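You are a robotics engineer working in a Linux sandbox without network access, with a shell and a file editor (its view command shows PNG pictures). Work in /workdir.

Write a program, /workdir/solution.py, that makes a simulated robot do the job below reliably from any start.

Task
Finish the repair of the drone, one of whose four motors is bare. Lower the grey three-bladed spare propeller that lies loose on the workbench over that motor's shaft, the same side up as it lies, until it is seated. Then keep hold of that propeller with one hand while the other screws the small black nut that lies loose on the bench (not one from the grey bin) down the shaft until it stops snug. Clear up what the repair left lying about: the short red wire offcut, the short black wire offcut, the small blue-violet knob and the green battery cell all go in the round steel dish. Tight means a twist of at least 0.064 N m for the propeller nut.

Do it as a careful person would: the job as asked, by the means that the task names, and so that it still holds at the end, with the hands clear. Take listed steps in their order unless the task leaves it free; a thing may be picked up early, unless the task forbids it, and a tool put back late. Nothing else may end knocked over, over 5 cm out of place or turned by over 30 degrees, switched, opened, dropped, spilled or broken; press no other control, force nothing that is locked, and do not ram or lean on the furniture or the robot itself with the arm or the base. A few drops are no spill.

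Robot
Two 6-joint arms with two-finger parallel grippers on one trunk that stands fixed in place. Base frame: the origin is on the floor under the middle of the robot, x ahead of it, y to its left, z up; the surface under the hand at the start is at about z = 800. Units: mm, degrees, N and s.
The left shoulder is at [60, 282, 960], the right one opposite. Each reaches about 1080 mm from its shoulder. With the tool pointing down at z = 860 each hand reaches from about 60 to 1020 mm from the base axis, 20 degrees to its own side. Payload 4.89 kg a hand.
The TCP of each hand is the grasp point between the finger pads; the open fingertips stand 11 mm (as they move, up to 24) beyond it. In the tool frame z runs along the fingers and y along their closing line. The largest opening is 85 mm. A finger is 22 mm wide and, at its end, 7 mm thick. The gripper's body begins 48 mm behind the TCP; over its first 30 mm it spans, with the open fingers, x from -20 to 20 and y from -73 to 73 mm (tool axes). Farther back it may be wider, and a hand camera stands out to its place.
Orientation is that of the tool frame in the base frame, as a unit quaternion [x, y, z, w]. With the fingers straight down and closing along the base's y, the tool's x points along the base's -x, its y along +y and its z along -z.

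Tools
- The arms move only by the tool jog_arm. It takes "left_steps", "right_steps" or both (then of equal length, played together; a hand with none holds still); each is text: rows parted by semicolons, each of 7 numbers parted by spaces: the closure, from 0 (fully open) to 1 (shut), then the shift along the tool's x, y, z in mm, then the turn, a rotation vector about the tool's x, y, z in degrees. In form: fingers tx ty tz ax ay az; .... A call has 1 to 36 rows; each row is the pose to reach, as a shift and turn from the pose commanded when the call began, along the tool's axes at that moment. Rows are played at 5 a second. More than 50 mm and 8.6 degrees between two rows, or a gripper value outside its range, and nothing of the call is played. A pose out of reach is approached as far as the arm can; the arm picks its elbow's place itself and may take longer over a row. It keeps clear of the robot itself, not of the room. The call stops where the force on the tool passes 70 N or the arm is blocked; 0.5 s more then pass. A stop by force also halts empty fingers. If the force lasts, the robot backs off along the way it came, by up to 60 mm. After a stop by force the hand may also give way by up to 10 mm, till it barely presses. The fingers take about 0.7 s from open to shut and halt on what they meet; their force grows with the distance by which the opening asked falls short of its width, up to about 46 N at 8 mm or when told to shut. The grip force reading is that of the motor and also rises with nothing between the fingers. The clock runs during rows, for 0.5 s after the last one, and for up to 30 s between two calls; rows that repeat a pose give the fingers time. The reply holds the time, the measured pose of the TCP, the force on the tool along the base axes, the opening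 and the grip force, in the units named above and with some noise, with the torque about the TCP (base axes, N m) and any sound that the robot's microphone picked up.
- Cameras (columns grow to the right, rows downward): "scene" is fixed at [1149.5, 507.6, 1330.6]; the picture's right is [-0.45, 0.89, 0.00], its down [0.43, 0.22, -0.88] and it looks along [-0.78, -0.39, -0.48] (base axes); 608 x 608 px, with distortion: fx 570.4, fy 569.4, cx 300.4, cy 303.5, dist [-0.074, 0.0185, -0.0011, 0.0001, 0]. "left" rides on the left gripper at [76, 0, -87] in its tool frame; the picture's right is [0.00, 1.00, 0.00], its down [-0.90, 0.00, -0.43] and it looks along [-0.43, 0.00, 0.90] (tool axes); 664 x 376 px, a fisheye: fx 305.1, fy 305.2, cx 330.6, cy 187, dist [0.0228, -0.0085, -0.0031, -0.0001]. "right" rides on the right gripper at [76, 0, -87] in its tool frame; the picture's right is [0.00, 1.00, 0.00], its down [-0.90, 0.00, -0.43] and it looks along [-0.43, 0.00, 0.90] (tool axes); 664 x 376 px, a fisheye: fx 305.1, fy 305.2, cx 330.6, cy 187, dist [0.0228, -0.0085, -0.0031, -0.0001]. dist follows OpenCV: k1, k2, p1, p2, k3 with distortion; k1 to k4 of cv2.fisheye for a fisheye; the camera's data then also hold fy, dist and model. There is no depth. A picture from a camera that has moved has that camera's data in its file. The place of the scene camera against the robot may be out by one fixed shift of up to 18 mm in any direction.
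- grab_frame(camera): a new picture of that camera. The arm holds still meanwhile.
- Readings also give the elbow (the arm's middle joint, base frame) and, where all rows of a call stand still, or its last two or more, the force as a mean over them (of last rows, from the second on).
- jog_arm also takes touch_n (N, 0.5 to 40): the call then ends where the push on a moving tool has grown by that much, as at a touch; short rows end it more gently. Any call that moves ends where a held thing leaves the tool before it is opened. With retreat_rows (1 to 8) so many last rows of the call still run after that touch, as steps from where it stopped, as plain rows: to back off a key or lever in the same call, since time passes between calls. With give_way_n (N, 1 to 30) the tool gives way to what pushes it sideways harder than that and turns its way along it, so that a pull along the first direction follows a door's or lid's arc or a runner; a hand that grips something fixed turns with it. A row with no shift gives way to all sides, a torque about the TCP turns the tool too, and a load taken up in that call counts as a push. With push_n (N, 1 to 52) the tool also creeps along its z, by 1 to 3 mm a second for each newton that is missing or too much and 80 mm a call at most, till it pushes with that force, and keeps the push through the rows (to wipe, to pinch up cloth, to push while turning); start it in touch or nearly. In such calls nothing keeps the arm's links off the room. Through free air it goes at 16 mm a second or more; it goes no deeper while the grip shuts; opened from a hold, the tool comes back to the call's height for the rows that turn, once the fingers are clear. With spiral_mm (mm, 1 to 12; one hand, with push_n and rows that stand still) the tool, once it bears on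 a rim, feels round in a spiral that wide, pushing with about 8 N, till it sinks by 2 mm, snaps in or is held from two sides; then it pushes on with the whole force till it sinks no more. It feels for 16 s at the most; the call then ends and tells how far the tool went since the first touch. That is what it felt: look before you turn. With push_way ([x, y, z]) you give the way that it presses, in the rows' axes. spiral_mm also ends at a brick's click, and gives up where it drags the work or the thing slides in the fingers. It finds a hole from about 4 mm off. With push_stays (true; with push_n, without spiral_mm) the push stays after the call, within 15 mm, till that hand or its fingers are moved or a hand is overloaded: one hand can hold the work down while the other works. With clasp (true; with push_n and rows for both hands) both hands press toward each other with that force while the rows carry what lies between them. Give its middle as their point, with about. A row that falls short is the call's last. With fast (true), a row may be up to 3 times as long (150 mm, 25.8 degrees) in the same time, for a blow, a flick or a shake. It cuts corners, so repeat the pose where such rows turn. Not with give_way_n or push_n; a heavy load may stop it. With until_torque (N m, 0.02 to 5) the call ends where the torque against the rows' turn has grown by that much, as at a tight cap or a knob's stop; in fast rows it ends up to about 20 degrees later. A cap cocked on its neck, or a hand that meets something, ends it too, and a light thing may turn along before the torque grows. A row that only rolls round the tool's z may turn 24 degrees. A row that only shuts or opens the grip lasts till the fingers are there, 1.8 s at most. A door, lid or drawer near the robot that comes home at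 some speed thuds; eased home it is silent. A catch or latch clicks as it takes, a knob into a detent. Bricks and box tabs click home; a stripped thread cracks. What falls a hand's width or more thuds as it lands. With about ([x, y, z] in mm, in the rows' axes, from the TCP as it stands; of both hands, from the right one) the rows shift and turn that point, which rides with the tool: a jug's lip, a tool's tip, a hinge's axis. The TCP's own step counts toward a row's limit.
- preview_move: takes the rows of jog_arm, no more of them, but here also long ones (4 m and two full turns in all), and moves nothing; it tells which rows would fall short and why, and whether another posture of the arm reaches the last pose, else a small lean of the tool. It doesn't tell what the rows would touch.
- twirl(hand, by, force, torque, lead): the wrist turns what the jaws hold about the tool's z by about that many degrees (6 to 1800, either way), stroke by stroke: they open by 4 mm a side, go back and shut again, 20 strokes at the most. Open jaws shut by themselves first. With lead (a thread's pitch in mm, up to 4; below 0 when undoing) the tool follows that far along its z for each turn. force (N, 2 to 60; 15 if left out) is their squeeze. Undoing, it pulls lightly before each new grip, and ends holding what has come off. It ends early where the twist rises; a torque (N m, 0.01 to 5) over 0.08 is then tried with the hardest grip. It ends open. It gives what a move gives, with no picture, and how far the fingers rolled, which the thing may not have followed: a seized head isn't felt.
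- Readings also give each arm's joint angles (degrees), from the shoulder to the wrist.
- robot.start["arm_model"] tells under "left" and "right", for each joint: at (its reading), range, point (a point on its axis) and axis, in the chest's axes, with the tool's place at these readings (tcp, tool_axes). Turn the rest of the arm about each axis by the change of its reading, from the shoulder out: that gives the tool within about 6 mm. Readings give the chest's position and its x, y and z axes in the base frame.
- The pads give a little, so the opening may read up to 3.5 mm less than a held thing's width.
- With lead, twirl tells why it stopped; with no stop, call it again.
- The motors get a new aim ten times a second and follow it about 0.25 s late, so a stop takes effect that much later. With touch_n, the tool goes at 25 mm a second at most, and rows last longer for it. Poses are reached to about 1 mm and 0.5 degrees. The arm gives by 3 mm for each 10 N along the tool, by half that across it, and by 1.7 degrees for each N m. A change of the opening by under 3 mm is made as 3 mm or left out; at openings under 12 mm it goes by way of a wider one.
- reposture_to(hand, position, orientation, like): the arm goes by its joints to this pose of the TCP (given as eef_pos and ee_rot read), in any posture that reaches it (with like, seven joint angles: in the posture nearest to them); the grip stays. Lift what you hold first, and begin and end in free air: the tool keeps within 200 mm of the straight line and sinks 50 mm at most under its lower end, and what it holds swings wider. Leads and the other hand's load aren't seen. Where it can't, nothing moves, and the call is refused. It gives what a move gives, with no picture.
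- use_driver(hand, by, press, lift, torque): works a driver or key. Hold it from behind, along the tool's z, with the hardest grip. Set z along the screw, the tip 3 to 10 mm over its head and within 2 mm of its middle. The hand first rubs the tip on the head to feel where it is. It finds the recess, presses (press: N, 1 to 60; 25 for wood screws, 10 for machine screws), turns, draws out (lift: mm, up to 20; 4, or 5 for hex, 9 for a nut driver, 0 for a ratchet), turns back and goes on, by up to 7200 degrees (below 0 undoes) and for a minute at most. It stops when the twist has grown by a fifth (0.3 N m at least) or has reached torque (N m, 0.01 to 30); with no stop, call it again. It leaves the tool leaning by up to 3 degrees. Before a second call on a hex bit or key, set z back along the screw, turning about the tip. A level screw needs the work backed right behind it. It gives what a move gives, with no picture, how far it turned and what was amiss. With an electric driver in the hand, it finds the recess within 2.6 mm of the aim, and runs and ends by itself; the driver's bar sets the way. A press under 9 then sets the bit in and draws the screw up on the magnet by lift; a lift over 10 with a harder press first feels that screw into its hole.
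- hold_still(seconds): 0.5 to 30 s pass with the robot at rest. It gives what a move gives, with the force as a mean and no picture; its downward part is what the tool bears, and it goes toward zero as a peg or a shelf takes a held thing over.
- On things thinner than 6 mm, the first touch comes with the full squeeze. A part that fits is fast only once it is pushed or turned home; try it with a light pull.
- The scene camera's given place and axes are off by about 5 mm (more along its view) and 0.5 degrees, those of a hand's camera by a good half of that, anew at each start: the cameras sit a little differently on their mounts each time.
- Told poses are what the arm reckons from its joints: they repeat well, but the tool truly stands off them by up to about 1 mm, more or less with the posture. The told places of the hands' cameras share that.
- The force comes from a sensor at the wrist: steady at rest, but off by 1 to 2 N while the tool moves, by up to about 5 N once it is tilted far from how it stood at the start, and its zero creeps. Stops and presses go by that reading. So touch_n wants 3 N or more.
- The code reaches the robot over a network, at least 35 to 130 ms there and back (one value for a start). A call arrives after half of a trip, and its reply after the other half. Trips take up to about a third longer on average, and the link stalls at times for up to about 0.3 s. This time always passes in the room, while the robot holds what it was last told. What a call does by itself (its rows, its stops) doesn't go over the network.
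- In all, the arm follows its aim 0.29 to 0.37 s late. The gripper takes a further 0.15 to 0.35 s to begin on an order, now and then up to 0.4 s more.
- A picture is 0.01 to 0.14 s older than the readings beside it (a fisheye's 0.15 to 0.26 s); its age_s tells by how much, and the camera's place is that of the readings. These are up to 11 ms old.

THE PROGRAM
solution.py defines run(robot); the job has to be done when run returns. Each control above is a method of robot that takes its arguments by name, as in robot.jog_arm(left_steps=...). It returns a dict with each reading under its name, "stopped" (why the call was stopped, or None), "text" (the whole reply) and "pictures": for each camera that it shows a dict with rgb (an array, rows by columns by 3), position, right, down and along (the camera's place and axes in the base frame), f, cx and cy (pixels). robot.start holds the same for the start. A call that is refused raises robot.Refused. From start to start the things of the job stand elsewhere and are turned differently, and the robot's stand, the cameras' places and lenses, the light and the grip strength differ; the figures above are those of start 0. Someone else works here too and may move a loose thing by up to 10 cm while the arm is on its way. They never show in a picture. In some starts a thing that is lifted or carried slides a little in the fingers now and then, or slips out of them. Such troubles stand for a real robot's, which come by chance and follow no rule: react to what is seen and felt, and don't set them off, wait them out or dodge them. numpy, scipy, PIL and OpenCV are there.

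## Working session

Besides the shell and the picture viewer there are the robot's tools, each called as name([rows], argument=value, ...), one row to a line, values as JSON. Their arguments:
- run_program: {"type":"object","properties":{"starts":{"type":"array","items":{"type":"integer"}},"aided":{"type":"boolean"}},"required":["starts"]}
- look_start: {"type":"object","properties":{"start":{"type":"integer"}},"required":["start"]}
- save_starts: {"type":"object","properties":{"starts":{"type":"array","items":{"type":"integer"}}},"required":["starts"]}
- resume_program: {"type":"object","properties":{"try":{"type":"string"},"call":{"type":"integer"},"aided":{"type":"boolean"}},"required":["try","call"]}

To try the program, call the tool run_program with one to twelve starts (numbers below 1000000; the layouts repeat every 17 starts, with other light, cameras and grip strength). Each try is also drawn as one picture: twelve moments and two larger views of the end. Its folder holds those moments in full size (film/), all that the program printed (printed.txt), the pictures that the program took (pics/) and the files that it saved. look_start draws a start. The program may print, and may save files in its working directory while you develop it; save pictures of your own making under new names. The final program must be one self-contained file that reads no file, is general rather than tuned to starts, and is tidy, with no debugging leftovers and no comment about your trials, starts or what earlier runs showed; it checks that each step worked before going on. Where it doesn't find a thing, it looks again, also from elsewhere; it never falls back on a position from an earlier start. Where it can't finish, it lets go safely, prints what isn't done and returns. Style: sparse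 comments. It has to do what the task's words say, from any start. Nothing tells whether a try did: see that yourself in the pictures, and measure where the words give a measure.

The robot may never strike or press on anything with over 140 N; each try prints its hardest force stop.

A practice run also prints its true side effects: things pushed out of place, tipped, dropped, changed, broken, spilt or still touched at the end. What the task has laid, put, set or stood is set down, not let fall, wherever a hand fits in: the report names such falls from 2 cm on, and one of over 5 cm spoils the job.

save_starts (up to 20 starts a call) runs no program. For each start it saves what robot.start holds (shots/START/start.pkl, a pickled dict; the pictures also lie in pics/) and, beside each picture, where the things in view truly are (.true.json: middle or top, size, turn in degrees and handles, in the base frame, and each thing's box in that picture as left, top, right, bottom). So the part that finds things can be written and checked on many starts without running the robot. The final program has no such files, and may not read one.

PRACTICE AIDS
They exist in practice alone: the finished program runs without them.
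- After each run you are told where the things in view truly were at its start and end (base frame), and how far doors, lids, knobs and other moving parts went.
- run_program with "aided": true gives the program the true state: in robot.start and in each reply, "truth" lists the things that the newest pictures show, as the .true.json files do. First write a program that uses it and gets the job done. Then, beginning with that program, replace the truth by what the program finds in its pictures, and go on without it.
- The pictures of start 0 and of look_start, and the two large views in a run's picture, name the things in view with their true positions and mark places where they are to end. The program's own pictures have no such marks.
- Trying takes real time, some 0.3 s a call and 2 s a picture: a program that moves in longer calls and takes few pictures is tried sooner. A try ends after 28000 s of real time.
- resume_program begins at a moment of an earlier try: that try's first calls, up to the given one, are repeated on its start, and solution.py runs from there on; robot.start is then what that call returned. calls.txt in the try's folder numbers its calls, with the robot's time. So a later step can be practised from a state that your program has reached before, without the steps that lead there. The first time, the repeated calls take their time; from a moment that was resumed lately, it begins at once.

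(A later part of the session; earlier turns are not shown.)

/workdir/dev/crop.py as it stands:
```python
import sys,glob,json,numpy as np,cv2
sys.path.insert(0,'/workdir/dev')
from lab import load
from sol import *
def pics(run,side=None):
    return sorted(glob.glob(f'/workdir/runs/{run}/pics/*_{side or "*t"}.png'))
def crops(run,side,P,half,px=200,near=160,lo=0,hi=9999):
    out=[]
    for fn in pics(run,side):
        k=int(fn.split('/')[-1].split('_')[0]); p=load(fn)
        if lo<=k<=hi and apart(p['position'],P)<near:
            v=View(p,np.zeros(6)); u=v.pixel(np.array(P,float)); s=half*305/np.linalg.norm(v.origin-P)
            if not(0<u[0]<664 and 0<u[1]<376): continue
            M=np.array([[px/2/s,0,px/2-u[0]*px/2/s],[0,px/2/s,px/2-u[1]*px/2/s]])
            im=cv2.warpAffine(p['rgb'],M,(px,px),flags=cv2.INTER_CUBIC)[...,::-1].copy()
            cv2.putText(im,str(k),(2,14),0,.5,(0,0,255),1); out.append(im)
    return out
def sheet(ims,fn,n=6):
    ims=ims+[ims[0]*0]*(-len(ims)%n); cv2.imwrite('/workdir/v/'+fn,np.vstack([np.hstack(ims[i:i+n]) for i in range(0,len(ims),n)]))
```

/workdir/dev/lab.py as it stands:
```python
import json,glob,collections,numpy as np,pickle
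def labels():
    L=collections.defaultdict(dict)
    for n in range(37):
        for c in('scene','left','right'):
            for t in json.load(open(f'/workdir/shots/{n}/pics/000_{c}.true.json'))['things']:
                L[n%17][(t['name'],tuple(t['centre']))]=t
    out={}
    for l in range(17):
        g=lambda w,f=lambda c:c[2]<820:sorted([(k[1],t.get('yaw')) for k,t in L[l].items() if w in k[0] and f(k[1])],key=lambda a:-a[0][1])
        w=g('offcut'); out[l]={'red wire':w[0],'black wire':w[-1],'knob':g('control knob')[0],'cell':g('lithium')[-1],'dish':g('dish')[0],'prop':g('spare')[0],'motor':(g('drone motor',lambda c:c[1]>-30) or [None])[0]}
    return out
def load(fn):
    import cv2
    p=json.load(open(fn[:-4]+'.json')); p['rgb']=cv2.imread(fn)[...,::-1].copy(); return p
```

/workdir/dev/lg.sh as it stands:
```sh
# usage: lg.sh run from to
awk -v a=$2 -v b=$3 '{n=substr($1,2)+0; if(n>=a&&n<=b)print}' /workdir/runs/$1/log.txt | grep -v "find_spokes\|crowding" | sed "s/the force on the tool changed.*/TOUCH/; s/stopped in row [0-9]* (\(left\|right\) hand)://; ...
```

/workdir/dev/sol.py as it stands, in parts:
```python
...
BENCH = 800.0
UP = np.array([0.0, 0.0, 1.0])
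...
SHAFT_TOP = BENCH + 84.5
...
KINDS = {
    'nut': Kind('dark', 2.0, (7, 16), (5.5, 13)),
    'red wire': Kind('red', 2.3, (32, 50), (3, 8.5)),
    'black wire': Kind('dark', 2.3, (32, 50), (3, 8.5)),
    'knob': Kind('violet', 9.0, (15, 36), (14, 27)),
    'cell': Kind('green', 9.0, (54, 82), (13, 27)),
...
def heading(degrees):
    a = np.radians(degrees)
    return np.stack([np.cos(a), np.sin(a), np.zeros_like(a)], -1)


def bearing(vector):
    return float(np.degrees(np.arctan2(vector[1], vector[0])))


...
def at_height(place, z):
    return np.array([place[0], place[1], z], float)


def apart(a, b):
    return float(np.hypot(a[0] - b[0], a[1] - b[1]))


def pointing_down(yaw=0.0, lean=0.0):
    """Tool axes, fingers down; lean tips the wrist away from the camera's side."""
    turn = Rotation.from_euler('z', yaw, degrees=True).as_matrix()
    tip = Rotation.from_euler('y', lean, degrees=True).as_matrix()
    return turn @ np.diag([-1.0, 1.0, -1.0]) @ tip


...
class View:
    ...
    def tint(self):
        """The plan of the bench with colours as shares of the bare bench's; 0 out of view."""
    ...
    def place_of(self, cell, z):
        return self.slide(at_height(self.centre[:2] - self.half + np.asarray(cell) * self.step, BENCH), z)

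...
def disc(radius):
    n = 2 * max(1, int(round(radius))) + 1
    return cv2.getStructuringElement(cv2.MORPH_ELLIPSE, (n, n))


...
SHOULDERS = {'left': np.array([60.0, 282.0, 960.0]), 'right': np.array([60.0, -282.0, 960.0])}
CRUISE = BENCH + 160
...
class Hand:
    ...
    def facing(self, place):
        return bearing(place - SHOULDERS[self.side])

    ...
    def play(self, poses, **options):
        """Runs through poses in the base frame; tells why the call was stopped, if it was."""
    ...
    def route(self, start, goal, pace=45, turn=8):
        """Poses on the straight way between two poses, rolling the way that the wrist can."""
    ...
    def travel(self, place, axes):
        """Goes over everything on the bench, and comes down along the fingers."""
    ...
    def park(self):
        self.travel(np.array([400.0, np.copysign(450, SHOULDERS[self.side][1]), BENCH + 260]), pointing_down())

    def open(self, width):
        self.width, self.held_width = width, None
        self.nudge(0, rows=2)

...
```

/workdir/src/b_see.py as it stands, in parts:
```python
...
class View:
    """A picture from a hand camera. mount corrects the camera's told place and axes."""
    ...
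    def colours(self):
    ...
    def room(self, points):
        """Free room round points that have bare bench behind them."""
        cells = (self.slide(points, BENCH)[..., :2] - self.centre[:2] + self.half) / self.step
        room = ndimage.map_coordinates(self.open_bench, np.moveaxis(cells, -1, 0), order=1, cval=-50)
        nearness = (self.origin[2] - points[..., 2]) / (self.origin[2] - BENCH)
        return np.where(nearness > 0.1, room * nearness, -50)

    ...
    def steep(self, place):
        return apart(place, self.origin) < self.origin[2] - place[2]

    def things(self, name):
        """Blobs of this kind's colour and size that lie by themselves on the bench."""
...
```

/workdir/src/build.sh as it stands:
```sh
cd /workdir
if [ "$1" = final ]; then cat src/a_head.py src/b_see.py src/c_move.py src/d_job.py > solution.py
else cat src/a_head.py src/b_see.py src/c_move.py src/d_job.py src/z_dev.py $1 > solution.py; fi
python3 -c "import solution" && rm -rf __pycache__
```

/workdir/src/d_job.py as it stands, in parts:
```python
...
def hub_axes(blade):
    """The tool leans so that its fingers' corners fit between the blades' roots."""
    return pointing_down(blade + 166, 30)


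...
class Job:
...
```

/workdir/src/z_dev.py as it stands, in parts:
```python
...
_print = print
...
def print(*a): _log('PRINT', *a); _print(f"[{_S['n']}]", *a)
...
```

View /workdir/v/a.png

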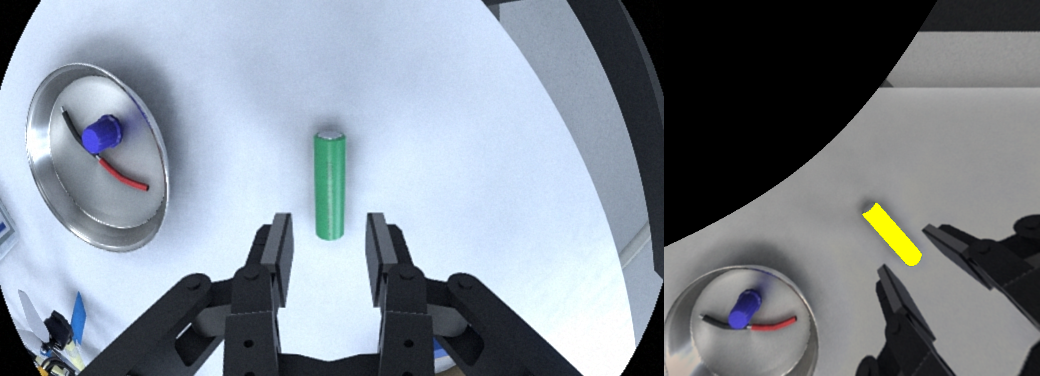

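```bash
cd /workdir; grep -h "calibrate right" runs/021_*/log.txt runs/019*/log.txt | cut -c1-140; grep "calibrate right" runs/021_start6/log.txt; cat > /tmp/a.py <<'EOF'
import sys,re; sys.path.insert(0,'/workdir/dev')
from crop import *
P=np.array([412,-45,809.])
l=[l for l in open('/workdir/runs/021_start6/log.txt') if 'calibrate right' in l][0]
m=np.array(re.search(r'right \[(.*?)\]',l).group(1).split(),float)
v=View(load('/workdir/runs/021_start6/pics/232_right.png'),m); print(m,v.things('cell'),v.room(P[None]))
EOF
python3 /tmp/a.py; sh dev/lg.sh 021_start6 189 210
```

```text
[116 377s] calibrate right [ 2.27 -0.06 -0.25 -0.01  0.15 -0.04] [ 407.47 -256.25] n 3 res 0.13
[117 376s] calibrate right [ 3.13  1.39  1.49 -0.04  0.15  0.06] [ 497.29 -249.64] n 3 res 0.29
[119 384s] calibrate right [ 1.36  1.72  0.35 -0.09  0.06  0.06] [ 396.12 -251.67] n 3 res 0.19
[132 396s] calibrate right [ 3.57 -0.46 -2.13 -0.03  0.2  -0.04] [ 470.42 -310.63] n 3 res 0.4
[124 401s] calibrate right [ 1.04  1.74 -1.24 -0.14  0.04  0.06] [ 403.47 -359.23] n 3 res 0.31
[115 373s] calibrate right [ 1.2  -1.76 -1.47  0.06  0.05  0.03] [ 446.99 -345.43] n 3 res 0.3
[264 865s] calibrate right [ 1.05 -0.81 -0.01  0.06  0.    0.12] [ 445.16 -210.89] n 3 res 0.41
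[116 381s] calibrate right [ 1.55  1.2   0.85 -0.06  0.1  -0.01] [ 379.6  -343.52] n 3 res 0.16
[115 399s] calibrate right [  0.47   4.54 -10.92  -0.39  -0.01   0.08] [ 495.47 -176.92] n 3 res 3.86
[145 474s] calibrate right [ 3.09  0.35 -2.64 -0.08  0.12  0.08] [ 433.12 -299.21] n 3 res 0.54
[114 389s] calibrate right [-1.58  1.19  1.77 -0.03 -0.13  0.07] [ 478.16 -269.81] n 3 res 0.41
[113 388s] calibrate right [-0.59 -0.99 -0.8   0.04 -0.04  0.01] [ 477.01 -315.7 ] n 3 res 0.16
[132 430s] calibrate right [ 1.24 -1.24  0.04  0.08  0.02  0.12] [ 517.48 -254.96] n 3 res 0.39
[113 380s] calibrate right [ 0.02  0.18  8.64  0.08  0.01 -0.02] [ 448.63 -131.68] n 3 res 0.84
[115 399s] calibrate right [  0.47   4.54 -10.92  -0.39  -0.01   0.08] [ 495.47 -176.92] n 3 res 3.86
[ 4.700e-01  4.540e+00 -1.092e+01 -3.900e-01 -1.000e-02  8.000e-02] [Sighting(place=array([417.57459007, -40.77489326, 809.        ]), angle=-138.3627379177797, score=np.float64(0.9521580863234529))] [-10.4753762]
[195 533s] agreed (cell) -> S([411.77 -45.12 809.  ] a42 s3.00)
[195 533s] roomiest () -> ([411.77 -45.12 827.67],yaw42/lean0)
[197 539s]   r  [411.9, -44.8, 877.9] F [0.4, 0.2, 0.2] op 33.3
[198 539s] PRINT put the cell in the dish: it has been moved
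[206 551s] agreed (cell) -> S([411.62 -45.11 809.  ] a42 s3.00)
[206 551s] roomiest () -> ([411.62 -45.11 827.67],yaw42/lean0)
[208 557s]   r  [412.3, -44.5, 878.4] F [0.5, 0.1, 0.2] op 32.7
[209 557s] PRINT put the cell in the dish: it has been moved
```

```bash
cd /workdir; n=$(grep "out of reach" runs/021_start10/log.txt | head -1 | sed 's/^\[\([0-9]*\).*/\1/'); sh dev/lg.sh 021_start10 $((n-5)) $((n+8)) 330; echo; n=$(grep "out of reach" runs/021_start9/log.txt | head -1 | sed 's/^\[\([0-9]*\).*/\1/'); sh dev/lg.sh 021_start9 $((n-3)) $((n+1)) 400; grep "roomiest" runs/021_start9/log.txt | head -5; echo; grep "PRINT" runs/021_start16/log.txt | cut -c1-200
```

```text
[218 542s] PRINT put the cell in the dish: the right hand did not get there (out of reach)
[221 545s] PRINT put the cell in the dish: the right hand did not get there (out of reach)
[224 548s] PRINT put the cell in the dish: the right hand did not get there (out of reach)

[39 81s] find_rotor () -> S([360.18 318.85 805.  ] a82 s0.55)
[39 81s] find_hub () -> S([358.22 312.7  808.  ] a0 s0.47)
[39 81s] find_hub () -> S([358.62 313.07 808.  ] a0 s0.33)
[39 81s] find_hub () -> S([357.78 314.76 808.  ] a0 s0.40)
[39 81s] agreed (propeller) -> S([358.21 313.51 808.  ] a-39 s3.00)
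[39 81s] roomiest () -> ([357.1  314.96 828.39],yaw127/lean30)
[42 93s] PRINT fit the propeller: the left hand did not get there (out of reach)
[39 81s] roomiest () -> ([357.1  314.96 828.39],yaw127/lean30)
[49 110s] roomiest () -> ([357.17 314.55 828.39],yaw127/lean30)
[59 137s] roomiest () -> ([356.97 315.02 828.39],yaw128/lean30)
[69 164s] roomiest () -> ([359.53 313.37 828.39],yaw8/lean30)
[108 250s] roomiest () -> ([520.22 -50.03 827.29],yaw-6/lean0)

[101 231s] PRINT screw down the nut: the grip shut on nothing
[156 695s] PRINT screw down the nut: the nut does not get tight
[188 744s] PRINT screw down the nut: the left hand did not get there (out of reach)
[212 779s] PRINT screw down the nut: the left hand did not get there (out of reach)
[223 801s] PRINT screw down the nut: the grip shut on nothing
[254 849s] PRINT screw down the nut: the left hand did not get there (out of reach)
[255 850s] PRINT NOT DONE: screw down the nut
[359 1029s] PRINT real 2951 cpu 84 clock 1028.7
```

```bash
cd /workdir; cat > dev/e17.py <<'EOF'

def run(robot):
    job = Job(robot)
    job.right.park(); job.left.park()
    def pv(hand, poses):
        place, axes = hand.place, hand.axes
        rows = [[0, *(axes.T @ (p - place)), *Rotation.from_matrix(axes.T @ a).as_rotvec(degrees=True)] for p, a in poses]
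        steps = ';'.join(' '.join(f'{v:.3f}' for v in row) for row in rows)
        t = _t.time(); r = robot.preview_move(**{hand.side + '_steps': steps})
        return r, _t.time() - t
    h = job.left
    for yaw in (127, 8):
        goal = np.array([357, 315, 828.]), pointing_down(yaw, 30)
        r, t = pv(h, h.route((h.place, h.axes), goal, 200, 45)); _print(yaw, round(t, 1), {k: v for k, v in r.items()})
    h = job.right
    for tw in (0, 60, 120, -60, -120):
        P = np.array([300, -107, CRUISE]); yaw = h.facing(P) + tw
        goal = P - (45 if tw else 0) * heading(yaw), pointing_down(yaw)
        r, t = pv(h, h.route((h.place, h.axes), goal, 200, 45)); _print(tw, round(t, 1), r['text'])
    for k, v in robot.start['arm_model']['left'].items(): _print(k, str(v)[:900])
EOF
sh src/build.sh dev/e17.py
```

```text
(no output)
```

run_program(starts=[10], aided=true)

```text
start 10: the program ran to its end; ended at 4 s after 9 calls; force stops 0; side effects: none; picture: runs/023_start10/film.png
truly, at the start (base frame, mm): drone motor middle [752.0, 27.0, 859.0], turned to 0.0 degrees (shut 0.0, open 360.0); clockwise spare propeller middle [382.0, 385.0, 805.0], turned -139.0 degrees; lithium cell middle [300.0, -107.0, 809.0], turned -94.0 degrees; steel parts dish middle [409.0, -256.0, 815.0], turned -71.0 degrees; control knob middle [415.0, -110.0, 810.0], turned 25.0 degrees; wire offcut middle [508.0, -18.0, 802.0], turned -84.0 degrees; wire offcut middle [570.0, -207.0, 802.0], turned 47.0 degrees; deep kit box catch middle [635.0, -304.0, 854.0], turned to 90.0 degrees (shut 0.0, open 90.0); propeller nut middle [701.0, -160.0, 879.0], turned 180.0 degrees; anticlockwise propeller middle [692.0, -147.0, 873.0], turned 180.0 degrees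; joystick module middle [662.0, -344.0, 851.0], turned 67.0 degrees; thumb stick middle [675.0, -350.0, 851.0], turned to -0.0 degrees (shut -25.0, open 25.0); servo plug middle [616.0, -388.0, 857.0], turned 167.0 degrees; deep kit box catch middle [601.0, -385.0, 854.0], turned to 90.0 degrees (shut 0.0, open 90.0); drone motor middle [701.0, -160.0, 859.0], turned to -0.0 degrees (shut 0.0, open 360.0); buzzer middle [705.0, -336.0, 846.0], turned 170.0 degrees
truly, at the end (base frame, mm): drone motor middle [752.0, 27.0, 859.0], turned to 0.0 degrees (shut 0.0, open 360.0); clockwise spare propeller middle [382.0, 385.0, 805.0], turned -139.0 degrees; lithium cell middle [300.0, -107.0, 809.0], turned -94.0 degrees; steel parts dish middle [409.0, -256.0, 815.0], turned -71.0 degrees; control knob middle [415.0, -110.0, 810.0], turned 25.0 degrees; wire offcut middle [508.0, -18.0, 802.0], turned -84.0 degrees; wire offcut middle [570.0, -207.0, 802.0], turned 47.0 degrees; deep kit box catch middle [601.0, -385.0, 854.0], turned to 90.0 degrees (shut 0.0, open 90.0); servo plug middle [616.0, -388.0, 857.0], turned 167.0 degrees; servo lead middle [663.0, -436.0, 863.0]; supply power button middle [540.0, -646.0, 829.0], slid to -0.0 (shut 0.0, open 3.0); plastic cell tub middle [585.0, 575.0, 818.0], turned -176.0 degrees; voltage knob middle [483.0, -728.0, 884.0], turned to 0.0 degrees (shut 0.0, open 270.0); throttle stick middle [676.0, 406.0, 858.0], turned to -28.0 degrees (shut -28.0, open 28.0); deep kit box catch middle [635.0, -304.0, 854.0], turned to 90.0 degrees (shut 0.0, open 90.0); output button middle [521.0, -679.0, 829.0], slid to -0.0 (shut 0.0, open 3.0)
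truly, parts that move: drone motor turns from 0 (shut) to 360 (open) degrees: 0 at the start, 0 to 0 on the way, 0 at the end; deep kit box catch turns from 0 (shut) to 90 (open) degrees: 90 at the start, 90 to 90 on the way, 90 at the end; thumb stick turns from -25 (shut) to 25 (open) degrees: -0 at the start, -0 to -0 on the way, -0 at the end; deep kit box catch turns from 0 (shut) to 90 (open) degrees: 90 at the start, 90 to 90 on the way, 90 at the end; drone motor turns from 0 (shut) to 360 (open) degrees: -0 at the start, -0 to -0 on the way, -0 at the end; drone motor turns from 0 (shut) to 360 (open) degrees: 0 at the start, 0 to 0 on the way, 0 at the end; supply power button slides from 0 (shut) to 3 (open) mm: -0 at the start, -0 to -0 on the way, -0 at the end; voltage knob turns from 0 (shut) to 270 (open) degrees: 0 at the start, 0 to 0 on the way, 0 at the end
box catch', 'centre': [601.0, -385.0, 854.0], 'handles': [[592.0, -381.0, 853.0]], 'moves': 'turns', 'axis': [-0.39, -0.92, 0.0], 'pivot': [617.0, -391.0, 853.0], 'now': 90.0, 'shut_open': [0.0, 90.0]}, {'name': 'servo plug', 'centre': [616.0, -388.0, 857.0], 'size': [14.0, 8.0, 3.0], 'yaw': 167.0, 'tilt': 8, 'foot_top_z': [855.0, 859.0]}, {'name': 'servo lead', 'centre': [663.0, -436.0, 863.0], 'corners': [[682.0, -459.0, 871.0], [712.0, -444.0, 861.0], [623.0, -390.0, 857.0], [626.0, -418.0, 858.0]], 'top_z': 872.0}, {'name': 'supply power button', 'centre': [540.0, -646.0, 829.0], 'handles': [[538.0, -645.0, 829.0]], 'moves': 'slides', 'axis': [0.87, -0.5, 0.0], 'now': -0.0, 'shut_open': [0.0, 3.0]}, {'name': 'plastic cell tub', 'centre': [585.0, 575.0, 818.0], 'size': [84.0, 100.0, 36.0], 'yaw': -176.0, 'tilt': 0, 'foot_top_z': [800.0, 836.0]}, {'name': 'voltage knob', 'centre': [483.0, -728.0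, 884.0], 'handles': [[480.0, -726.0, 884.0]], 'moves': 'turns', 'axis': [0.87, -0.5, 0.0], 'pivot': [493.0, -733.0, 884.0], 'now': 0.0, 'shut_open': [0.0, 270.0]}, {'name': 'throttle stick', 'centre': [676.0, 406.0, 858.0], 'handles': [[675.0, 406.0, 861.0]], 'moves': 'turns', 'axis': [0.0, 1.0, 0.0], 'pivot': [688.0, 406.0, 836.0], 'now': -28.0, 'shut_open': [-28.0, 28.0]}, {'name': 'deep kit box catch', 'centre': [635.0, -304.0, 854.0], 'handles': [[626.0, -300.0, 853.0]], 'moves': 'turns', 'axis': [-0.39, -0.92, 0.0], 'pivot': [651.0, -311.0, 853.0], 'now': 90.0, 'shut_open': [0.0, 90.0]}, {'name': 'servo horn', 'centre': [687.0, -441.0, 866.0], 'moves': 'turns', 'axis': [0.0, 0.0, 1.0], 'pivot': [687.0, -438.0, 864.0], 'now': -0.0, 'shut_open': [-90.0, 90.0]}], 'pictures': {}}
0 0.1 every row is in reach
60 0.1 every row is in reach
120 0.2 every row is in reach
-60 0.2 every row is in reach
-120 0.1 every row is in reach
at [10.88, 1.1, 0.0, 88.73, 89.85, 90.02, 10.85]
range [[-170.0, 170.0], [-95.0, 112.0], [0.0, 0.0], [2.0, 164.0], [-66.0, 273.0], [-170.0, 170.0], [-175.0, 175.0]]
point [[60.0, 420.0, 0.0], [34.0, 284.5, 0.0], [34.0, 284.5, 0.0], [66.7, 411.6, 424.9], [451.6, 337.6, 426.1], [427.7, 212.9, 426.1], [525.9, 194.0, 326.1]]
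axis [[0.0, 0.0, -1.0], [0.1887, 0.982, 0.0], [0.0, 0.0, 0.0], [0.1887, 0.982, 0.0], [-0.1887, -0.982, 0.0], [0.982, -0.1887, 0.0004], [-0.0004, -0.0002, 1.0]]
slides [False, False, False, False, False, False, False]
tcp [526.0, 194.1, 184.1]
tool_axes [[-1.0, 0.0005, -0.0004], [0.0005, 1.0, 0.0002], [0.0004, 0.0002, -1.0]]
```

```bash
cd /workdir; grep -v "^at\|^range\|^point\|^axis" runs/023_start10/printed.txt | cut -c1-700 | head -3; sed -n 212,222p runs/021_start10/calls.txt; python3 - <<'EOF'
import json,glob
for fn in sorted(glob.glob('/workdir/runs/021_start10/pics/*right.json'))[-14:]:
    p=json.load(open(fn)); print(fn[-14:],p['position'],p['right'])
EOF
```

```text
127 0.2 {'stopped': None, 'text': "left hand would fall short: row 3 (row 3: the arm would meet the robot's body; short by 24.0 mm and 11.0 degrees; another posture of the arm reaches the last pose)", 'left hand would fall short': "row 3 (row 3: the arm would meet the robot's body; short by 24.0 mm and 11.0 degrees; another posture of the arm reaches the last pose)", 'truth': [{'name': 'drone motor', 'centre': [752.0, 27.0, 859.0], 'moves': 'turns', 'axis': [0.0, 0.0, -1.0], 'pivot': [752.0, 27.0, 851.0], 'now': 0.0, 'shut_open': [0.0, 360.0]}, {'name': 'clockwise spare propeller', 'centre': [382.0, 385.0, 805.0], 'size': [157.0, 148.0, 10.0], 'yaw': -139.0, 'tilt': 0, 'foot_top_z': [800.0, 
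8 0.1 {'stopped': None, 'text': 'every row is in reach', 'every row is in reach': '', 'truth': [{'name': 'drone motor', 'centre': [752.0, 27.0, 859.0], 'moves': 'turns', 'axis': [0.0, 0.0, -1.0], 'pivot': [752.0, 27.0, 851.0], 'now': 0.0, 'shut_open': [0.0, 360.0]}, {'name': 'clockwise spare propeller', 'centre': [382.0, 385.0, 805.0], 'size': [157.0, 148.0, 10.0], 'yaw': -139.0, 'tilt': 0, 'foot_top_z': [800.0, 810.0]}, {'name': 'lithium cell', 'centre': [300.0, -107.0, 809.0], 'size': [18.0, 65.0, 18.0], 'yaw': -94.0, 'tilt': 0, 'foot_top_z': [800.0, 818.0]}, {'name': 'steel parts dish', 'centre': [409.0, -256.0, 815.0], 'size': [130.0, 127.0, 30.0], 'yaw': -71.0, 'tilt': 0, 'foot_top_z': 
0 0.1 every row is in reach
212 534.8 s jog_arm
213 534.8 s grab_frame
214 537.4 s jog_arm
215 537.5 s grab_frame
216 540.1 s jog_arm
217 540.2 s grab_frame
218 542.1 s jog_arm
219 543.7 s jog_arm
220 543.7 s grab_frame
221 545.0 s jog_arm
222 546.6 s jog_arm
233_right.json [512.2, -381.6, 1137.1] [0.0016, 1.0, 0.0007]
235_right.json [512.5, -129.7, 1136.7] [0.0012, 1.0, 0.0003]
238_right.json [682.9, -381.2, 1136.3] [0.0019, 1.0, 0.001]
240_right.json [681.9, -130.2, 1135.7] [0.0019, 1.0, 0.0005]
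242_right.json [340.7, 117.5, 1136.5] [-0.0062, 1.0, -0.0017]
244_right.json [235.7, -153.1, 1046.5] [-0.5878, 0.809, -0.001]
246_right.json [172.8, 119.7, 1136.9] [-0.0015, 1.0, 0.0016]
248_right.json [306.4, -183.1, 1047.7] [-0.994, -0.1099, -0.0005]
250_right.json [513.9, 118.1, 1136.7] [0.002, 1.0, 0.0035]
253_right.json [649.5, 119.1, 1136.0] [0.0017, 1.0, -0.0014]
256_right.json [650.4, 117.5, 1137.2] [0.0019, 1.0, 0.006]
259_right.json [650.6, 116.7, 1135.8] [-0.0066, 1.0, -0.0014]
262_right.json [651.8, 116.9, 1136.2] [0.0018, 1.0, -0.0001]
266_right.json [651.6, 115.6, 1136.7] [0.0019, 1.0, 0.0062]
```

```bash
cd /workdir; python3 - <<'EOF'
import json,glob,numpy as np
for fn in sorted(glob.glob('/workdir/runs/021_start10/pics/*right.json'))[-26:-12]:
    p=json.load(open(fn)); print(fn[-14:],p['position'],round(np.degrees(np.arctan2(p['right'][1],p['right'][0]))-90))
EOF
grep "^\[2[0-3][0-9] " runs/021_start10/log.txt | grep -v crowding | cut -c1-250 | tail -14
```

```text
194_right.json [330.0, -262.3, 1046.6] 4
196_right.json [342.9, -146.0, 1047.2] 25
199_right.json [513.1, -179.2, 1046.1] -214
202_right.json [419.7, 10.4, 1046.8] -94
206_right.json [387.5, -182.4, 964.8] 71
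215_right.json [301.0, -256.8, 964.0] 0
221_right.json [331.0, -262.5, 1046.6] 4
223_right.json [329.5, -256.7, 1136.9] 0
225_right.json [343.0, -380.6, 1136.6] 0
227_right.json [341.5, -130.1, 1136.7] 0
229_right.json [174.5, -381.9, 1136.9] 0
231_right.json [173.5, -130.5, 1136.6] 0
233_right.json [512.2, -381.6, 1137.1] 0
235_right.json [512.5, -129.7, 1136.7] 0
[218 542s] PRINT put the cell in the dish: the right hand did not get there (out of reach)
[221 545s] PRINT put the cell in the dish: the right hand did not get there (out of reach)
[224 548s] PRINT put the cell in the dish: the right hand did not get there (out of reach)
[227 551s] PRINT put the cell in the dish: the right hand did not get there (out of reach)
[230 554s] PRINT put the cell in the dish: the right hand did not get there (out of reach)
[233 557s] PRINT put the cell in the dish: the right hand did not get there (out of reach)
[233 557s] PRINT NOT DONE: put the cell in the dish
[233 557s] attempt (put the cell in the dish,cell) -> False
[235 562s] attempt (move the right hand away) -> True
[235 562s] PRINT real 1417 cpu 67 clock 561.8
```

```bash
cd /workdir; cat > /tmp/a.py <<'EOF'
import sys; sys.path.insert(0,'/workdir/dev')
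from crop import *
rows=[]
for k in (244,248):
    p=load(f'/workdir/runs/021_start10/pics/{k}_right.png')
    v=View(p,np.zeros(6)); print(v.things('cell'))
    t=np.clip(v.tint*150,0,255).astype(np.uint8)[...,::-1].copy(); t[v.colours['green']]=(0,255,255); t=cv2.resize(t,(376,376))
    rows.append(np.hstack([p['rgb'][...,::-1],t]))
cv2.imwrite('/workdir/v/a.png',np.vstack(rows))
EOF
python3 /tmp/a.py
```

```text
[]
[]
```

View /workdir/v/a.png

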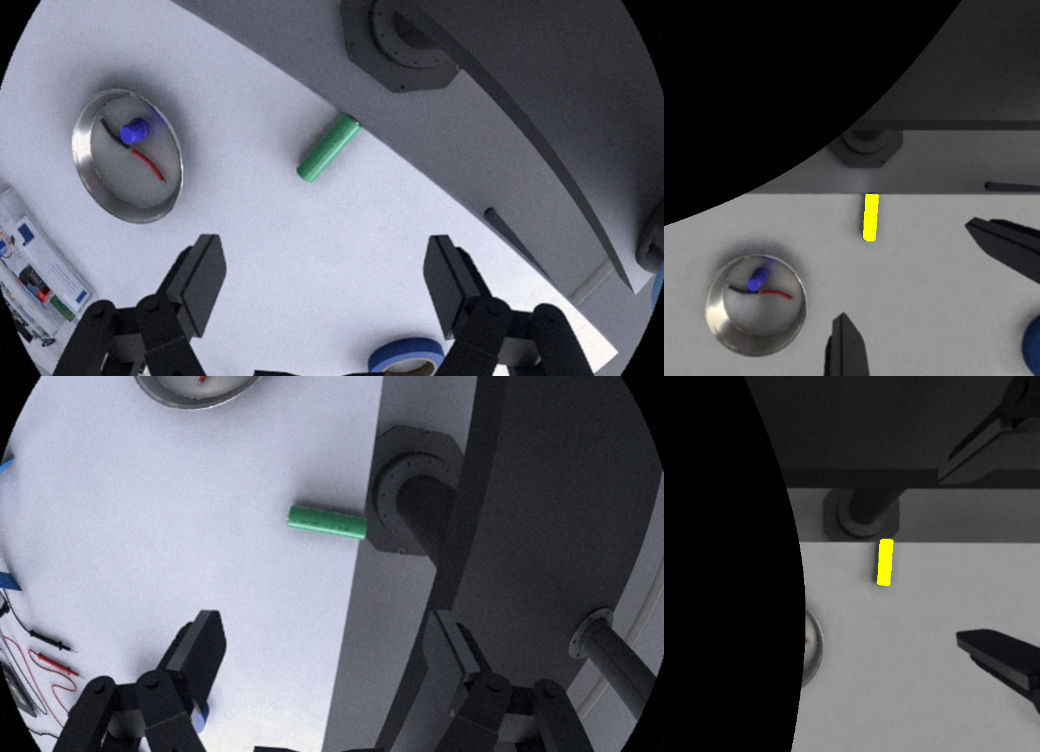

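```bash
cd /workdir; cat > /tmp/a.py <<'EOF'
import sys; sys.path.insert(0,'/workdir/dev')
from crop import *
for k in (244,248):
    p=load(f'/workdir/runs/021_start10/pics/{k}_right.png')
    self=View(p,np.zeros(6)); kind=KINDS['cell']
    mask = cv2.morphologyEx(self.colours[kind.colour].astype(np.uint8), cv2.MORPH_CLOSE, disc(1.5 / self.step))
    count, labels, stats, _ = cv2.connectedComponentsWithStats(mask)
    plain = (np.abs(self.tint.mean(2) - 1) < 0.25) & (np.ptp(self.tint, axis=2) < 0.12)
    for k in range(1, count):
        blob = ndimage.binary_fill_holes(labels == k); cells = np.argwhere(blob)
        if len(cells)<30: continue
        axis = np.linalg.eigh(np.cov(cells.T))[1][:, 1]
        length = (np.ptp(cells @ axis) + 1) * self.step
        away = cv2.distanceTransform((~blob).astype(np.uint8), cv2.DIST_L2, 3) * self.step
        ring=(away > 3) & (away < 10)
        print(len(cells)*self.step**2,length,len(cells)*self.step**2/length,plain[ring].mean(), np.percentile(self.tint.mean(2)[ring],[10,30,50,70]), self.place_of(cells.mean(0),809))
EOF
python3 /tmp/a.py; cp solution.py /tmp/cur.py; grep -n "def things" -A26 dev/sol.py | diff - <(grep -n "def things" -A26 solution.py) && echo same
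```

```text
1293.9928760000005 69.4862353929529 18.62229071243128 0.5888520971302428 [0.51927532 0.64632004 0.88965824 0.94235306] [ 301.07819821 -109.14011329  809.        ]
1335.4933284122228 69.36473342664732 19.253203500370933 0.5033149171270718 [0.3155286  0.49681551 0.76211622 0.93828833] [ 300.4886552  -106.13932158  809.        ]
same
```

```bash
cd /workdir; nproc; cat > dev/t7.py <<'EOF'
import sys; sys.path.insert(0,'/workdir/dev')
from crop import *
from lab import labels
from multiprocessing import Pool
L=labels()
def blobs(self,name):
    kind=KINDS[name]
    mask = cv2.morphologyEx(self.colours[kind.colour].astype(np.uint8), cv2.MORPH_CLOSE, disc(1.5 / self.step))
    count, labels, stats, _ = cv2.connectedComponentsWithStats(mask)
    light=self.tint.mean(2); grey=np.ptp(self.tint, axis=2) < 0.12
    plain = (np.abs(light - 1) < 0.25) & grey
    plain2 = (light>0.6)&(light<1.25) & grey
    for k in range(1, count):
        if not 30 < stats[k, cv2.CC_STAT_AREA] * self.step ** 2 < 2200: continue
        blob = ndimage.binary_fill_holes(labels == k); cells = np.argwhere(blob)
        axis = np.linalg.eigh(np.cov(cells.T))[1][:, 1]
        length = (np.ptp(cells @ axis) + 1) * self.step; th=len(cells)*self.step**2/length
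        place = self.place_of(cells.mean(0), BENCH + kind.height)
        if kind.length[0] < length < kind.length[1] and kind.thickness[0] < th < kind.thickness[1] and self.steep(place):
            away = cv2.distanceTransform((~blob).astype(np.uint8), cv2.DIST_L2, 3) * self.step
            ring=(away > 3) & (away < 10)
            yield place,length,th,plain[ring].mean(),plain2[ring].mean()
def one(a):
    run,fn=a; cv2.setNumThreads(1)
    p=load(fn); v=View(p,np.zeros(6)); l=L[int(run.split('start')[1])%17]; out=[]
    for name in KINDS:
        true=np.array(l[name][0]) if name!='nut' else (np.array(l['motor'][0])+[-182,-27,0] if l['motor'] else None)
        for b in blobs(v,name):
            if apart(b[0],l['dish'][0])<70 or not(200<b[0][0]<900 and abs(b[0][1])<480): continue
            out.append((name,run,fn[-14:],true is not None and apart(b[0],true)<12,*b))
    return out
if __name__=='__main__':
    runs=[r.split('/')[-1] for r in glob.glob('/workdir/runs/02[1]_*')+glob.glob('/workdir/runs/019_*')]
    R=sum(Pool(4).map(one,[(r,f) for r in runs for f in pics(r)]),[])
    import pickle; pickle.dump(R,open('/tmp/blobs.pkl','wb'))
    for name in KINDS:
        for tf in (True,False):
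            r=[x for x in R if x[0]==name and x[3]==tf]
            if r: print(name,tf,len(r),'old',np.percentile([x[7] for x in r],[0,2,10,50,90,100]).round(2),'new',np.percentile([x[8] for x in r],[0,2,10,50,90,100]).round(2))
EOF
time python3 dev/t7.py
```

```text
2
nut True 170 old [0.99 1.   1.   1.   1.   1.  ] new [0.99 1.   1.   1.   1.   1.  ]
nut False 3 old [0.01 0.04 0.17 0.82 0.87 0.88] new [0.83 0.84 0.87 1.   1.   1.  ]
red wire True 203 old [0.72 0.8  0.97 1.   1.   1.  ] new [0.72 0.8  1.   1.   1.   1.  ]
red wire False 48 old [0.38 0.39 0.51 0.62 1.   1.  ] new [0.53 0.53 0.55 0.66 1.   1.  ]
black wire True 256 old [0.87 0.95 1.   1.   1.   1.  ] new [0.91 0.96 1.   1.   1.   1.  ]
black wire False 76 old [0.27 0.29 0.37 0.49 0.84 1.  ] new [0.42 0.44 0.53 0.68 1.   1.  ]
knob True 251 old [0.66 0.75 0.94 0.99 1.   1.  ] new [0.66 0.75 0.99 1.   1.   1.  ]
knob False 9 old [0.64 0.68 0.88 0.98 1.   1.  ] new [0.65 0.71 0.93 1.   1.   1.  ]
cell True 269 old [0.36 0.47 0.62 0.8  0.95 1.  ] new [0.48 0.55 0.72 0.95 1.   1.  ]
cell False 15 old [0.23 0.26 0.44 0.77 0.91 1.  ] new [0.24 0.32 0.59 0.92 1.   1.  ]
real	6m7.833s
user	11m33.992s
sys	0m19.142s
```

```bash
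cd /workdir; python3 - <<'EOF'
import pickle,numpy as np,collections
R=pickle.load(open('/tmp/blobs.pkl','rb'))
for name in ('nut','red wire','black wire','knob','cell'):
    G=collections.defaultdict(list)
    for x in R:
        if x[0]==name and not x[3]: G[(x[1][4:],int(x[4][0]//25),int(x[4][1]//25))].append(x)
    print(name,[(k[0],v[0][4][:2].round().astype(int).tolist(),len(v),round(max(x[7] for x in v),2)) for k,v in G.items() if max(x[7] for x in v)>0.5 or name=='cell'])
for name in ('knob','cell','red wire'):
    print(name,[(x[1][4:],x[2][:3],round(x[7],2),round(x[8],2)) for x in R if x[0]==name and x[3] and x[7]<(0.55 if name=='cell' else 0.8)])
EOF
```

```text
nut [('start13', [521, 414], 1, np.float64(0.82)), ('start2', [417, 439], 1, np.float64(0.88))]
red wire [('start14', [846, -109], 1, np.float64(0.54)), ('start14', [869, -116], 1, np.float64(0.57)), ('start14', [767, 130], 1, np.float64(0.69)), ('start16', [872, 339], 1, np.float64(0.85)), ('start16', [894, -13], 1, np.float64(0.54)), ('start15', [844, -63], 1, np.float64(0.54)), ('start15', [640, 175], 1, np.float64(0.55)), ('start11', [893, -65], 1, np.float64(0.54)), ('start11', [688, 172], 1, np.float64(0.56)), ('start11', [809, 179], 1, np.float64(0.75)), ('start9', [850, -111], 1, np.float64(0.54)), ('start9', [767, 128], 1, np.float64(0.66)), ('start10', [788, 364], 1, np.float64(0.7)), ('start10', [897, -63], 1, np.float64(0.54)), ('start10', [812, 178], 1, np.float64(0.74)), ('start10', [808, 172], 1, np.float64(0.96)), ('start12', [845, -62], 1, np.float64(0.54)), ('start12', [761, 184], 1, np.float64(0.75)), ('start6', [792, 325], 1, np.float64(0.91)), ('start6', [893, -55], 1, np.float64(0.54)), ('start6', [687, 175], 1, np.float64(0.51)), ('start6', [814, 175], 1, np.float64(0.72)), ('start13',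 [738, 170], 1, np.float64(0.52)), ('start13', [860, 179], 1, np.float64(0.74)), ('start4', [839, -107], 1, np.float64(0.55)), ('start4', [860, -115], 1, np.float64(0.57)), ('start4', [765, 131], 1, np.float64(0.68)), ('start4', [457, -127], 2, np.float64(1.0)), ('start4', [462, -125], 2, np.float64(1.0)), ('start4', [541, -182], 4, np.float64(1.0)), ('start2', [893, -58], 1, np.float64(0.55)), ('start2', [685, 175], 1, np.float64(0.53)), ('start2', [814, 179], 1, np.float64(0.74)), ('start8', [764, -463], 1, np.float64(0.75)), ('start8', [888, -6], 1, np.float64(0.54)), ('start8', [814, 232], 1, np.float64(0.76)), ('start7', [865, 177], 1, np.float64(0.68)), ('start3', [896, -107], 1, np.float64(0.55)), ('start3', [819, 123], 1, np.float64(0.53))]
black wire [('start14', [666, -211], 1, np.float64(0.51)), ('start14', [721, -51], 1, np.float64(0.56)), ('start16', [762, 60], 4, np.float64(0.54)), ('start16', [831, 56], 1, np.float64(1.0)), ('start16', [410, -107], 1, np.float64(0.61)), ('start15', [310, -152], 2, np.float64(0.65)), ('start15', [781, 4], 1, np.float64(1.0)), ('start15', [614, 16], 1, np.float64(0.71)), ('start15', [627, -352], 1, np.float64(0.73)), ('start11', [367, 336], 2, np.float64(0.77)), ('start11', [828, 4], 1, np.float64(1.0)), ('start9', [355, 307], 4, np.float64(0.74)), ('start9', [353, 342], 2, np.float64(0.71)), ('start10', [741, -435], 1, np.float64(0.81)), ('start12', [708, 9], 6, np.float64(0.57)), ('start12', [760, 91], 1, np.float64(0.88)), ('start12', [769, 37], 1, np.float64(0.87)), ('start6', [484, 386], 1, np.float64(0.76)), ('start6', [810, 41], 1, np.float64(0.89)), ('start13', [523, 418], 3, np.float64(0.76)), ('start13', [812, 17], 1, np.float64(0.54)), ('start4', [662, -216], 1, np.float64(0.6)), ('start4', [707, -44], 3, np.float64(0.5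)), ('start2', [736, -454], 1, np.float64(0.72)), ('start8', [759, 69], 3, np.float64(0.51)), ('start8', [836, 59], 1, np.float64(1.0)), ('start7', [881, 5], 1, np.float64(1.0)), ('start7', [804, 9], 2, np.float64(0.52))]
knob [('start15', [364, -209], 4, np.float64(1.0)), ('start6', [500, -59], 1, np.float64(0.64)), ('start7', [631, 9], 4, np.float64(1.0))]
cell [('start14', [295, -187], 1, np.float64(0.66)), ('start9', [422, -200], 6, np.float64(0.9)), ('start4', [317, -113], 1, np.float64(0.34)), ('start4', [418, -174], 2, np.float64(0.89)), ('start4', [419, -178], 3, np.float64(1.0)), ('start8', [471, -57], 1, np.float64(0.23)), ('start3', [436, -105], 1, np.float64(0.6))]
knob [('start14', '/16', np.float64(0.69), np.float64(0.69)), ('start15', 's/0', np.float64(0.75), np.float64(0.75)), ('start11', 's/0', np.float64(0.67), np.float64(0.67)), ('start11', 's/0', np.float64(0.66), np.float64(0.66)), ('start11', 's/0', np.float64(0.66), np.float64(0.66)), ('start6', '/14', np.float64(0.75), np.float64(0.75)), ('start13', '/19', np.float64(0.79), np.float64(0.79)), ('start4', '/14', np.float64(0.78), np.float64(0.85)), ('start7', '/01', np.float64(0.76), np.float64(0.83))]
cell [('start9', 's/0', np.float64(0.55), np.float64(0.77)), ('start10', '/01', np.float64(0.52), np.float64(0.68)), ('start10', '/13', np.float64(0.47), np.float64(0.57)), ('start10', '/14', np.float64(0.41), np.float64(0.55)), ('start10', '/17', np.float64(0.47), np.float64(0.57)), ('start10', '/19', np.float64(0.47), np.float64(0.56)), ('start10', '/19', np.float64(0.53), np.float64(0.63)), ('start10', '/19', np.float64(0.38), np.float64(0.48)), ('start10', '/20', np.float64(0.53), np.float64(0.82)), ('start10', '/20', np.float64(0.43), np.float64(0.52)), ('start10', '/21', np.float64(0.49), np.float64(0.61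)), ('start10', '/22', np.float64(0.47), np.float64(0.57)), ('start10', '/22', np.float64(0.47), np.float64(0.55)), ('start10', '/22', np.float64(0.47), np.float64(0.53)), ('start10', '/22', np.float64(0.53), np.float64(0.55)), ('start10', '/24', np.float64(0.5), np.float64(0.62)), ('start6', 's/0', np.float64(0.54), np.float64(0.67)), ('start6', 's/0', np.float64(0.54), np.float64(0.6)), ('start13', '/16', np.float64(0.36), np.float64(0.5)), ('start4', '/19', np.float64(0.53), np.float64(0.63))]
red wire [('start14', 's/0', np.float64(0.79), np.float64(0.81)), ('start14', 's/0', np.float64(0.8), np.float64(0.8)), ('start16', 's/1', np.float64(0.78), np.float64(0.78)), ('start16', 's/2', np.float64(0.79), np.float64(0.79)), ('start11', '/01', np.float64(0.8), np.float64(0.8)), ('start12', 's/0', np.float64(0.72), np.float64(0.72))]
```

```bash
cd /workdir; cat > dev/e17.py <<'EOF'

def run(robot):
    job = Job(robot)
    job.right.park(); job.left.park()
    def pv(hand, poses):
        place, axes = hand.place, hand.axes
        rows = [[0, *(axes.T @ (p - place)), *Rotation.from_matrix(axes.T @ a).as_rotvec(degrees=True)] for p, a in poses]
        steps = ';'.join(' '.join(f'{v:.3f}' for v in row) for row in rows)
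        return robot.preview_move(**{hand.side + '_steps': steps})['text']
    h = job.right; why = {}
    for z in (825, 960, 1050):
        _print('z', z)
        for y in range(330, -500, -100):
            s = ''
            for x in range(250, 951, 50):
                P = np.array([x, y, z], float); ax = pointing_down(h.facing(P)); up = at_height(P, max(z, 960))
                t = pv(h, h.route((h.place, h.axes), (up, ax), 100, 30) + [(P, ax)])
                k = t.split(':')[2].split(';')[0] if 'short' in t else ''
                s += '.' if not k else why.setdefault(k, 'abcdefgh'[len(why) % 8])
            _print(f'{y:5d} {s}')
    _print(why)
EOF
sh src/build.sh dev/e17.py; python3 - <<'EOF'
import sys; sys.path.insert(0,'/workdir/dev')
from lab import *
L=labels()
for l in L: print(l,*[f"{k[:5]}{np.array(L[l][k][0][:2]).astype(int).tolist()}" for k in ('red wire','black wire','knob','cell','dish','prop')], L[l]['motor'] and L[l]['motor'][0][:2])
EOF
```

```text
0 red w[436, 1] black[503, -39] knob[386, -76] cell[319, -85] dish[481, -291] prop[481, 427] (752.0, 77.0)
1 red w[565, 54] black[704, -142] knob[600, -68] cell[494, -18] dish[538, -263] prop[517, 402] (802.0, 77.0)
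2 red w[536, 38] black[641, -132] knob[524, -134] cell[451, -89] dish[479, -269] prop[417, 424] (752.0, 27.0)
3 red w[525, -80] black[593, -220] knob[554, -132] cell[434, -119] dish[478, -317] prop[381, 274] (752.0, -23.0)
4 red w[392, -63] black[485, -212] knob[419, -186] cell[324, -94] dish[381, -343] prop[312, 356] (702.0, -23.0)
5 red w[492, 31] black[568, -61] knob[407, 14] cell[302, -89] dish[382, -226] prop[420, 389] (702.0, 77.0)
6 red w[536, 64] black[568, -59] knob[495, -71] cell[412, -44] dish[496, -175] prop[482, 403] (752.0, 27.0)
7 red w[582, 64] black[691, -144] knob[553, -43] cell[417, -82] dish[519, -254] prop[522, 399] (802.0, 27.0)
8 red w[437, 127] black[635, -7] knob[552, 20] cell[358, -2] dish[447, -132] prop[446, 407] (752.0, 77.0)
9 red w[445, -61] black[484, -96] knob[453, -179] cell[393, -114] dish[432, -298] prop[348, 300] (702.0, -23.0)
10 red w[508, -18] black[570, -207] knob[415, -110] cell[300, -107] dish[409, -256] prop[382, 385] (752.0, 27.0)
11 red w[570, 58] black[654, -70] knob[609, -26] cell[427, -88] dish[498, -249] prop[366, 348] (752.0, 27.0)
12 red w[413, 21] black[533, -40] knob[474, -70] cell[309, -16] dish[396, -252] prop[372, 435] (702.0, 27.0)
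13 red w[451, 18] black[647, -115] knob[572, -90] cell[432, -88] dish[471, -312] prop[514, 403] (802.0, 27.0)
14 red w[484, -46] black[562, -238] knob[508, -137] cell[298, -173] dish[403, -358] prop[452, 335] (702.0, -23.0)
15 red w[500, -84] black[532, -199] knob[393, -155] cell[320, -147] dish[447, -347] prop[347, 356] (702.0, 27.0)
16 red w[470, 26] black[580, 9] knob[532, -61] cell[410, -88] dish[444, -211] prop[467, 433] (752.0, 77.0)
```

run_program(starts=[10], aided=true)

```text
start 10: the program ran to its end; ended at 20 s after 407 calls; force stops 0; side effects: none; picture: runs/024_start10/film.png
truly, at the start (base frame, mm): drone motor middle [752.0, 27.0, 859.0], turned to 0.0 degrees (shut 0.0, open 360.0); clockwise spare propeller middle [382.0, 385.0, 805.0], turned -139.0 degrees; lithium cell middle [300.0, -107.0, 809.0], turned -94.0 degrees; steel parts dish middle [409.0, -256.0, 815.0], turned -71.0 degrees; control knob middle [415.0, -110.0, 810.0], turned 25.0 degrees; wire offcut middle [508.0, -18.0, 802.0], turned -84.0 degrees; wire offcut middle [570.0, -207.0, 802.0], turned 47.0 degrees; deep kit box catch middle [635.0, -304.0, 854.0], turned to 90.0 degrees (shut 0.0, open 90.0); propeller nut middle [701.0, -160.0, 879.0], turned 180.0 degrees; anticlockwise propeller middle [692.0, -147.0, 873.0], turned 180.0 degrees; joystick module middle [662.0, -344.0, 851.0], turned 67.0 degrees; thumb stick middle [675.0, -350.0, 851.0], turned to -0.0 degrees (shut -25.0, open 25.0); servo plug middle [616.0, -388.0, 857.0], turned 167.0 degrees; deep kit box catch middle [601.0, -385.0, 854.0], turned to 90.0 degrees (shut 0.0, open 90.0); drone motor middle [701.0, -160.0, 859.0], turned to -0.0 degrees (shut 0.0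, open 360.0); buzzer middle [705.0, -336.0, 846.0], turned 170.0 degrees
truly, at the end (base frame, mm): drone motor middle [752.0, 27.0, 859.0], turned to 0.0 degrees (shut 0.0, open 360.0); clockwise spare propeller middle [382.0, 385.0, 805.0], turned -139.0 degrees; lithium cell middle [300.0, -107.0, 809.0], turned -94.0 degrees; steel parts dish middle [409.0, -256.0, 815.0], turned -71.0 degrees; control knob middle [415.0, -110.0, 810.0], turned 25.0 degrees; wire offcut middle [508.0, -18.0, 802.0], turned -84.0 degrees; wire offcut middle [570.0, -207.0, 802.0], turned 47.0 degrees; deep kit box catch middle [601.0, -385.0, 854.0], turned to 90.0 degrees (shut 0.0, open 90.0); servo plug middle [616.0, -388.0, 857.0], turned 167.0 degrees; servo lead middle [663.0, -436.0, 863.0]; supply power button middle [540.0, -646.0, 829.0], slid to -0.0 (shut 0.0, open 3.0); plastic cell tub middle [585.0, 575.0, 818.0], turned -176.0 degrees; voltage knob middle [483.0, -728.0, 884.0], turned to 0.0 degrees (shut 0.0, open 270.0); deep kit box catch middle [635.0, -304.0, 854.0], turned to 90.0 degrees (shut 0.0, open 90.0); throttle stick middle [676.0, 406.0, 858.0], turned to -28.0 degrees (shut -28.0, open 28.0); output button middle [521.0, -679.0, 829.0], slid to -0.0 (shut 0.0, open 3.0)
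truly, parts that move: drone motor turns from 0 (shut) to 360 (open) degrees: 0 at the start, 0 to 0 on the way, 0 at the end; deep kit box catch turns from 0 (shut) to 90 (open) degrees: 90 at the start, 90 to 90 on the way, 90 at the end; thumb stick turns from -25 (shut) to 25 (open) degrees: -0 at the start, -0 to -0 on the way, -0 at the end; deep kit box catch turns from 0 (shut) to 90 (open) degrees: 90 at the start, 90 to 90 on the way, 90 at the end; drone motor turns from 0 (shut) to 360 (open) degrees: -0 at the start, -0 to -0 on the way, -0 at the end; drone motor turns from 0 (shut) to 360 (open) degrees: 0 at the start, 0 to 0 on the way, 0 at the end; supply power button slides from 0 (shut) to 3 (open) mm: -0 at the start, -0 to -0 on the way, -0 at the end; voltage knob turns from 0 (shut) to 270 (open) degrees: 0 at the start, 0 to 0 on the way, 0 at the end
z 825
  330 a......bbbbbbbb
  230 a........bbbbbb
  130 ...........bbbb
   30 ............bbb
  -70 .............bb
 -170 ..............b
 -270 c.............b
 -370 cc.............
 -470 cc.............
z 960
  330 a......bbbbbbbb
  230 a........bbbbbb
  130 ...........bbbb
   30 ............bbb
  -70 .............bb
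 -170 ..............b
 -270 ..............b
 -370 ...............
 -470 c..............
z 1050
  330 aa...bbbbbbbbbb
  230 ........bbbbbbb
  130 ..........bbbbb
   30 ...........bbbb
  -70 ............bbb
 -170 .............bb
 -270 ..............b
 -370 ..............b
 -470 ..............b
{' the arm would meet the other arm': 'a', ' joint 3 at its end (1 is at the shoulder)': 'b', " the arm would meet the robot's body": 'c'}
```

```bash
cd /workdir; cat > dev/e16.py <<'EOF'

def run(robot):
    job = Job(robot); hand = job.left
    job.right.park()
    shaft = np.array([702., -23., SHAFT_TOP + 90])
    axes = hub_axes(bearing(SHOULDERS['right'] - shaft) + 120)
    hand.width = 13
    hand.travel(shaft + 30 * UP, axes)
    def series(name, d, n, rows=2, **o):
        p0 = hand.place; out = []
        for k in range(n):
            hand.play([(hand.place + np.array(d, float), hand.axes)] * rows, **o); out.append((hand.place - p0).round(1).tolist())
        _print(name, d, out)
    series('y', (0, 0.2, 0), 12)
    series('x', (0.2, 0, 0), 12)
    series('z', (0, 0, -1), 8)
    series('z', (0, 0, -4), 6)
    series('zt', (0, 0, -2), 8, touch_n=6)
    series('y', (0, -0.6, 0), 8)
EOF
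sh src/build.sh dev/e16.py
```

```text
(no output)
```

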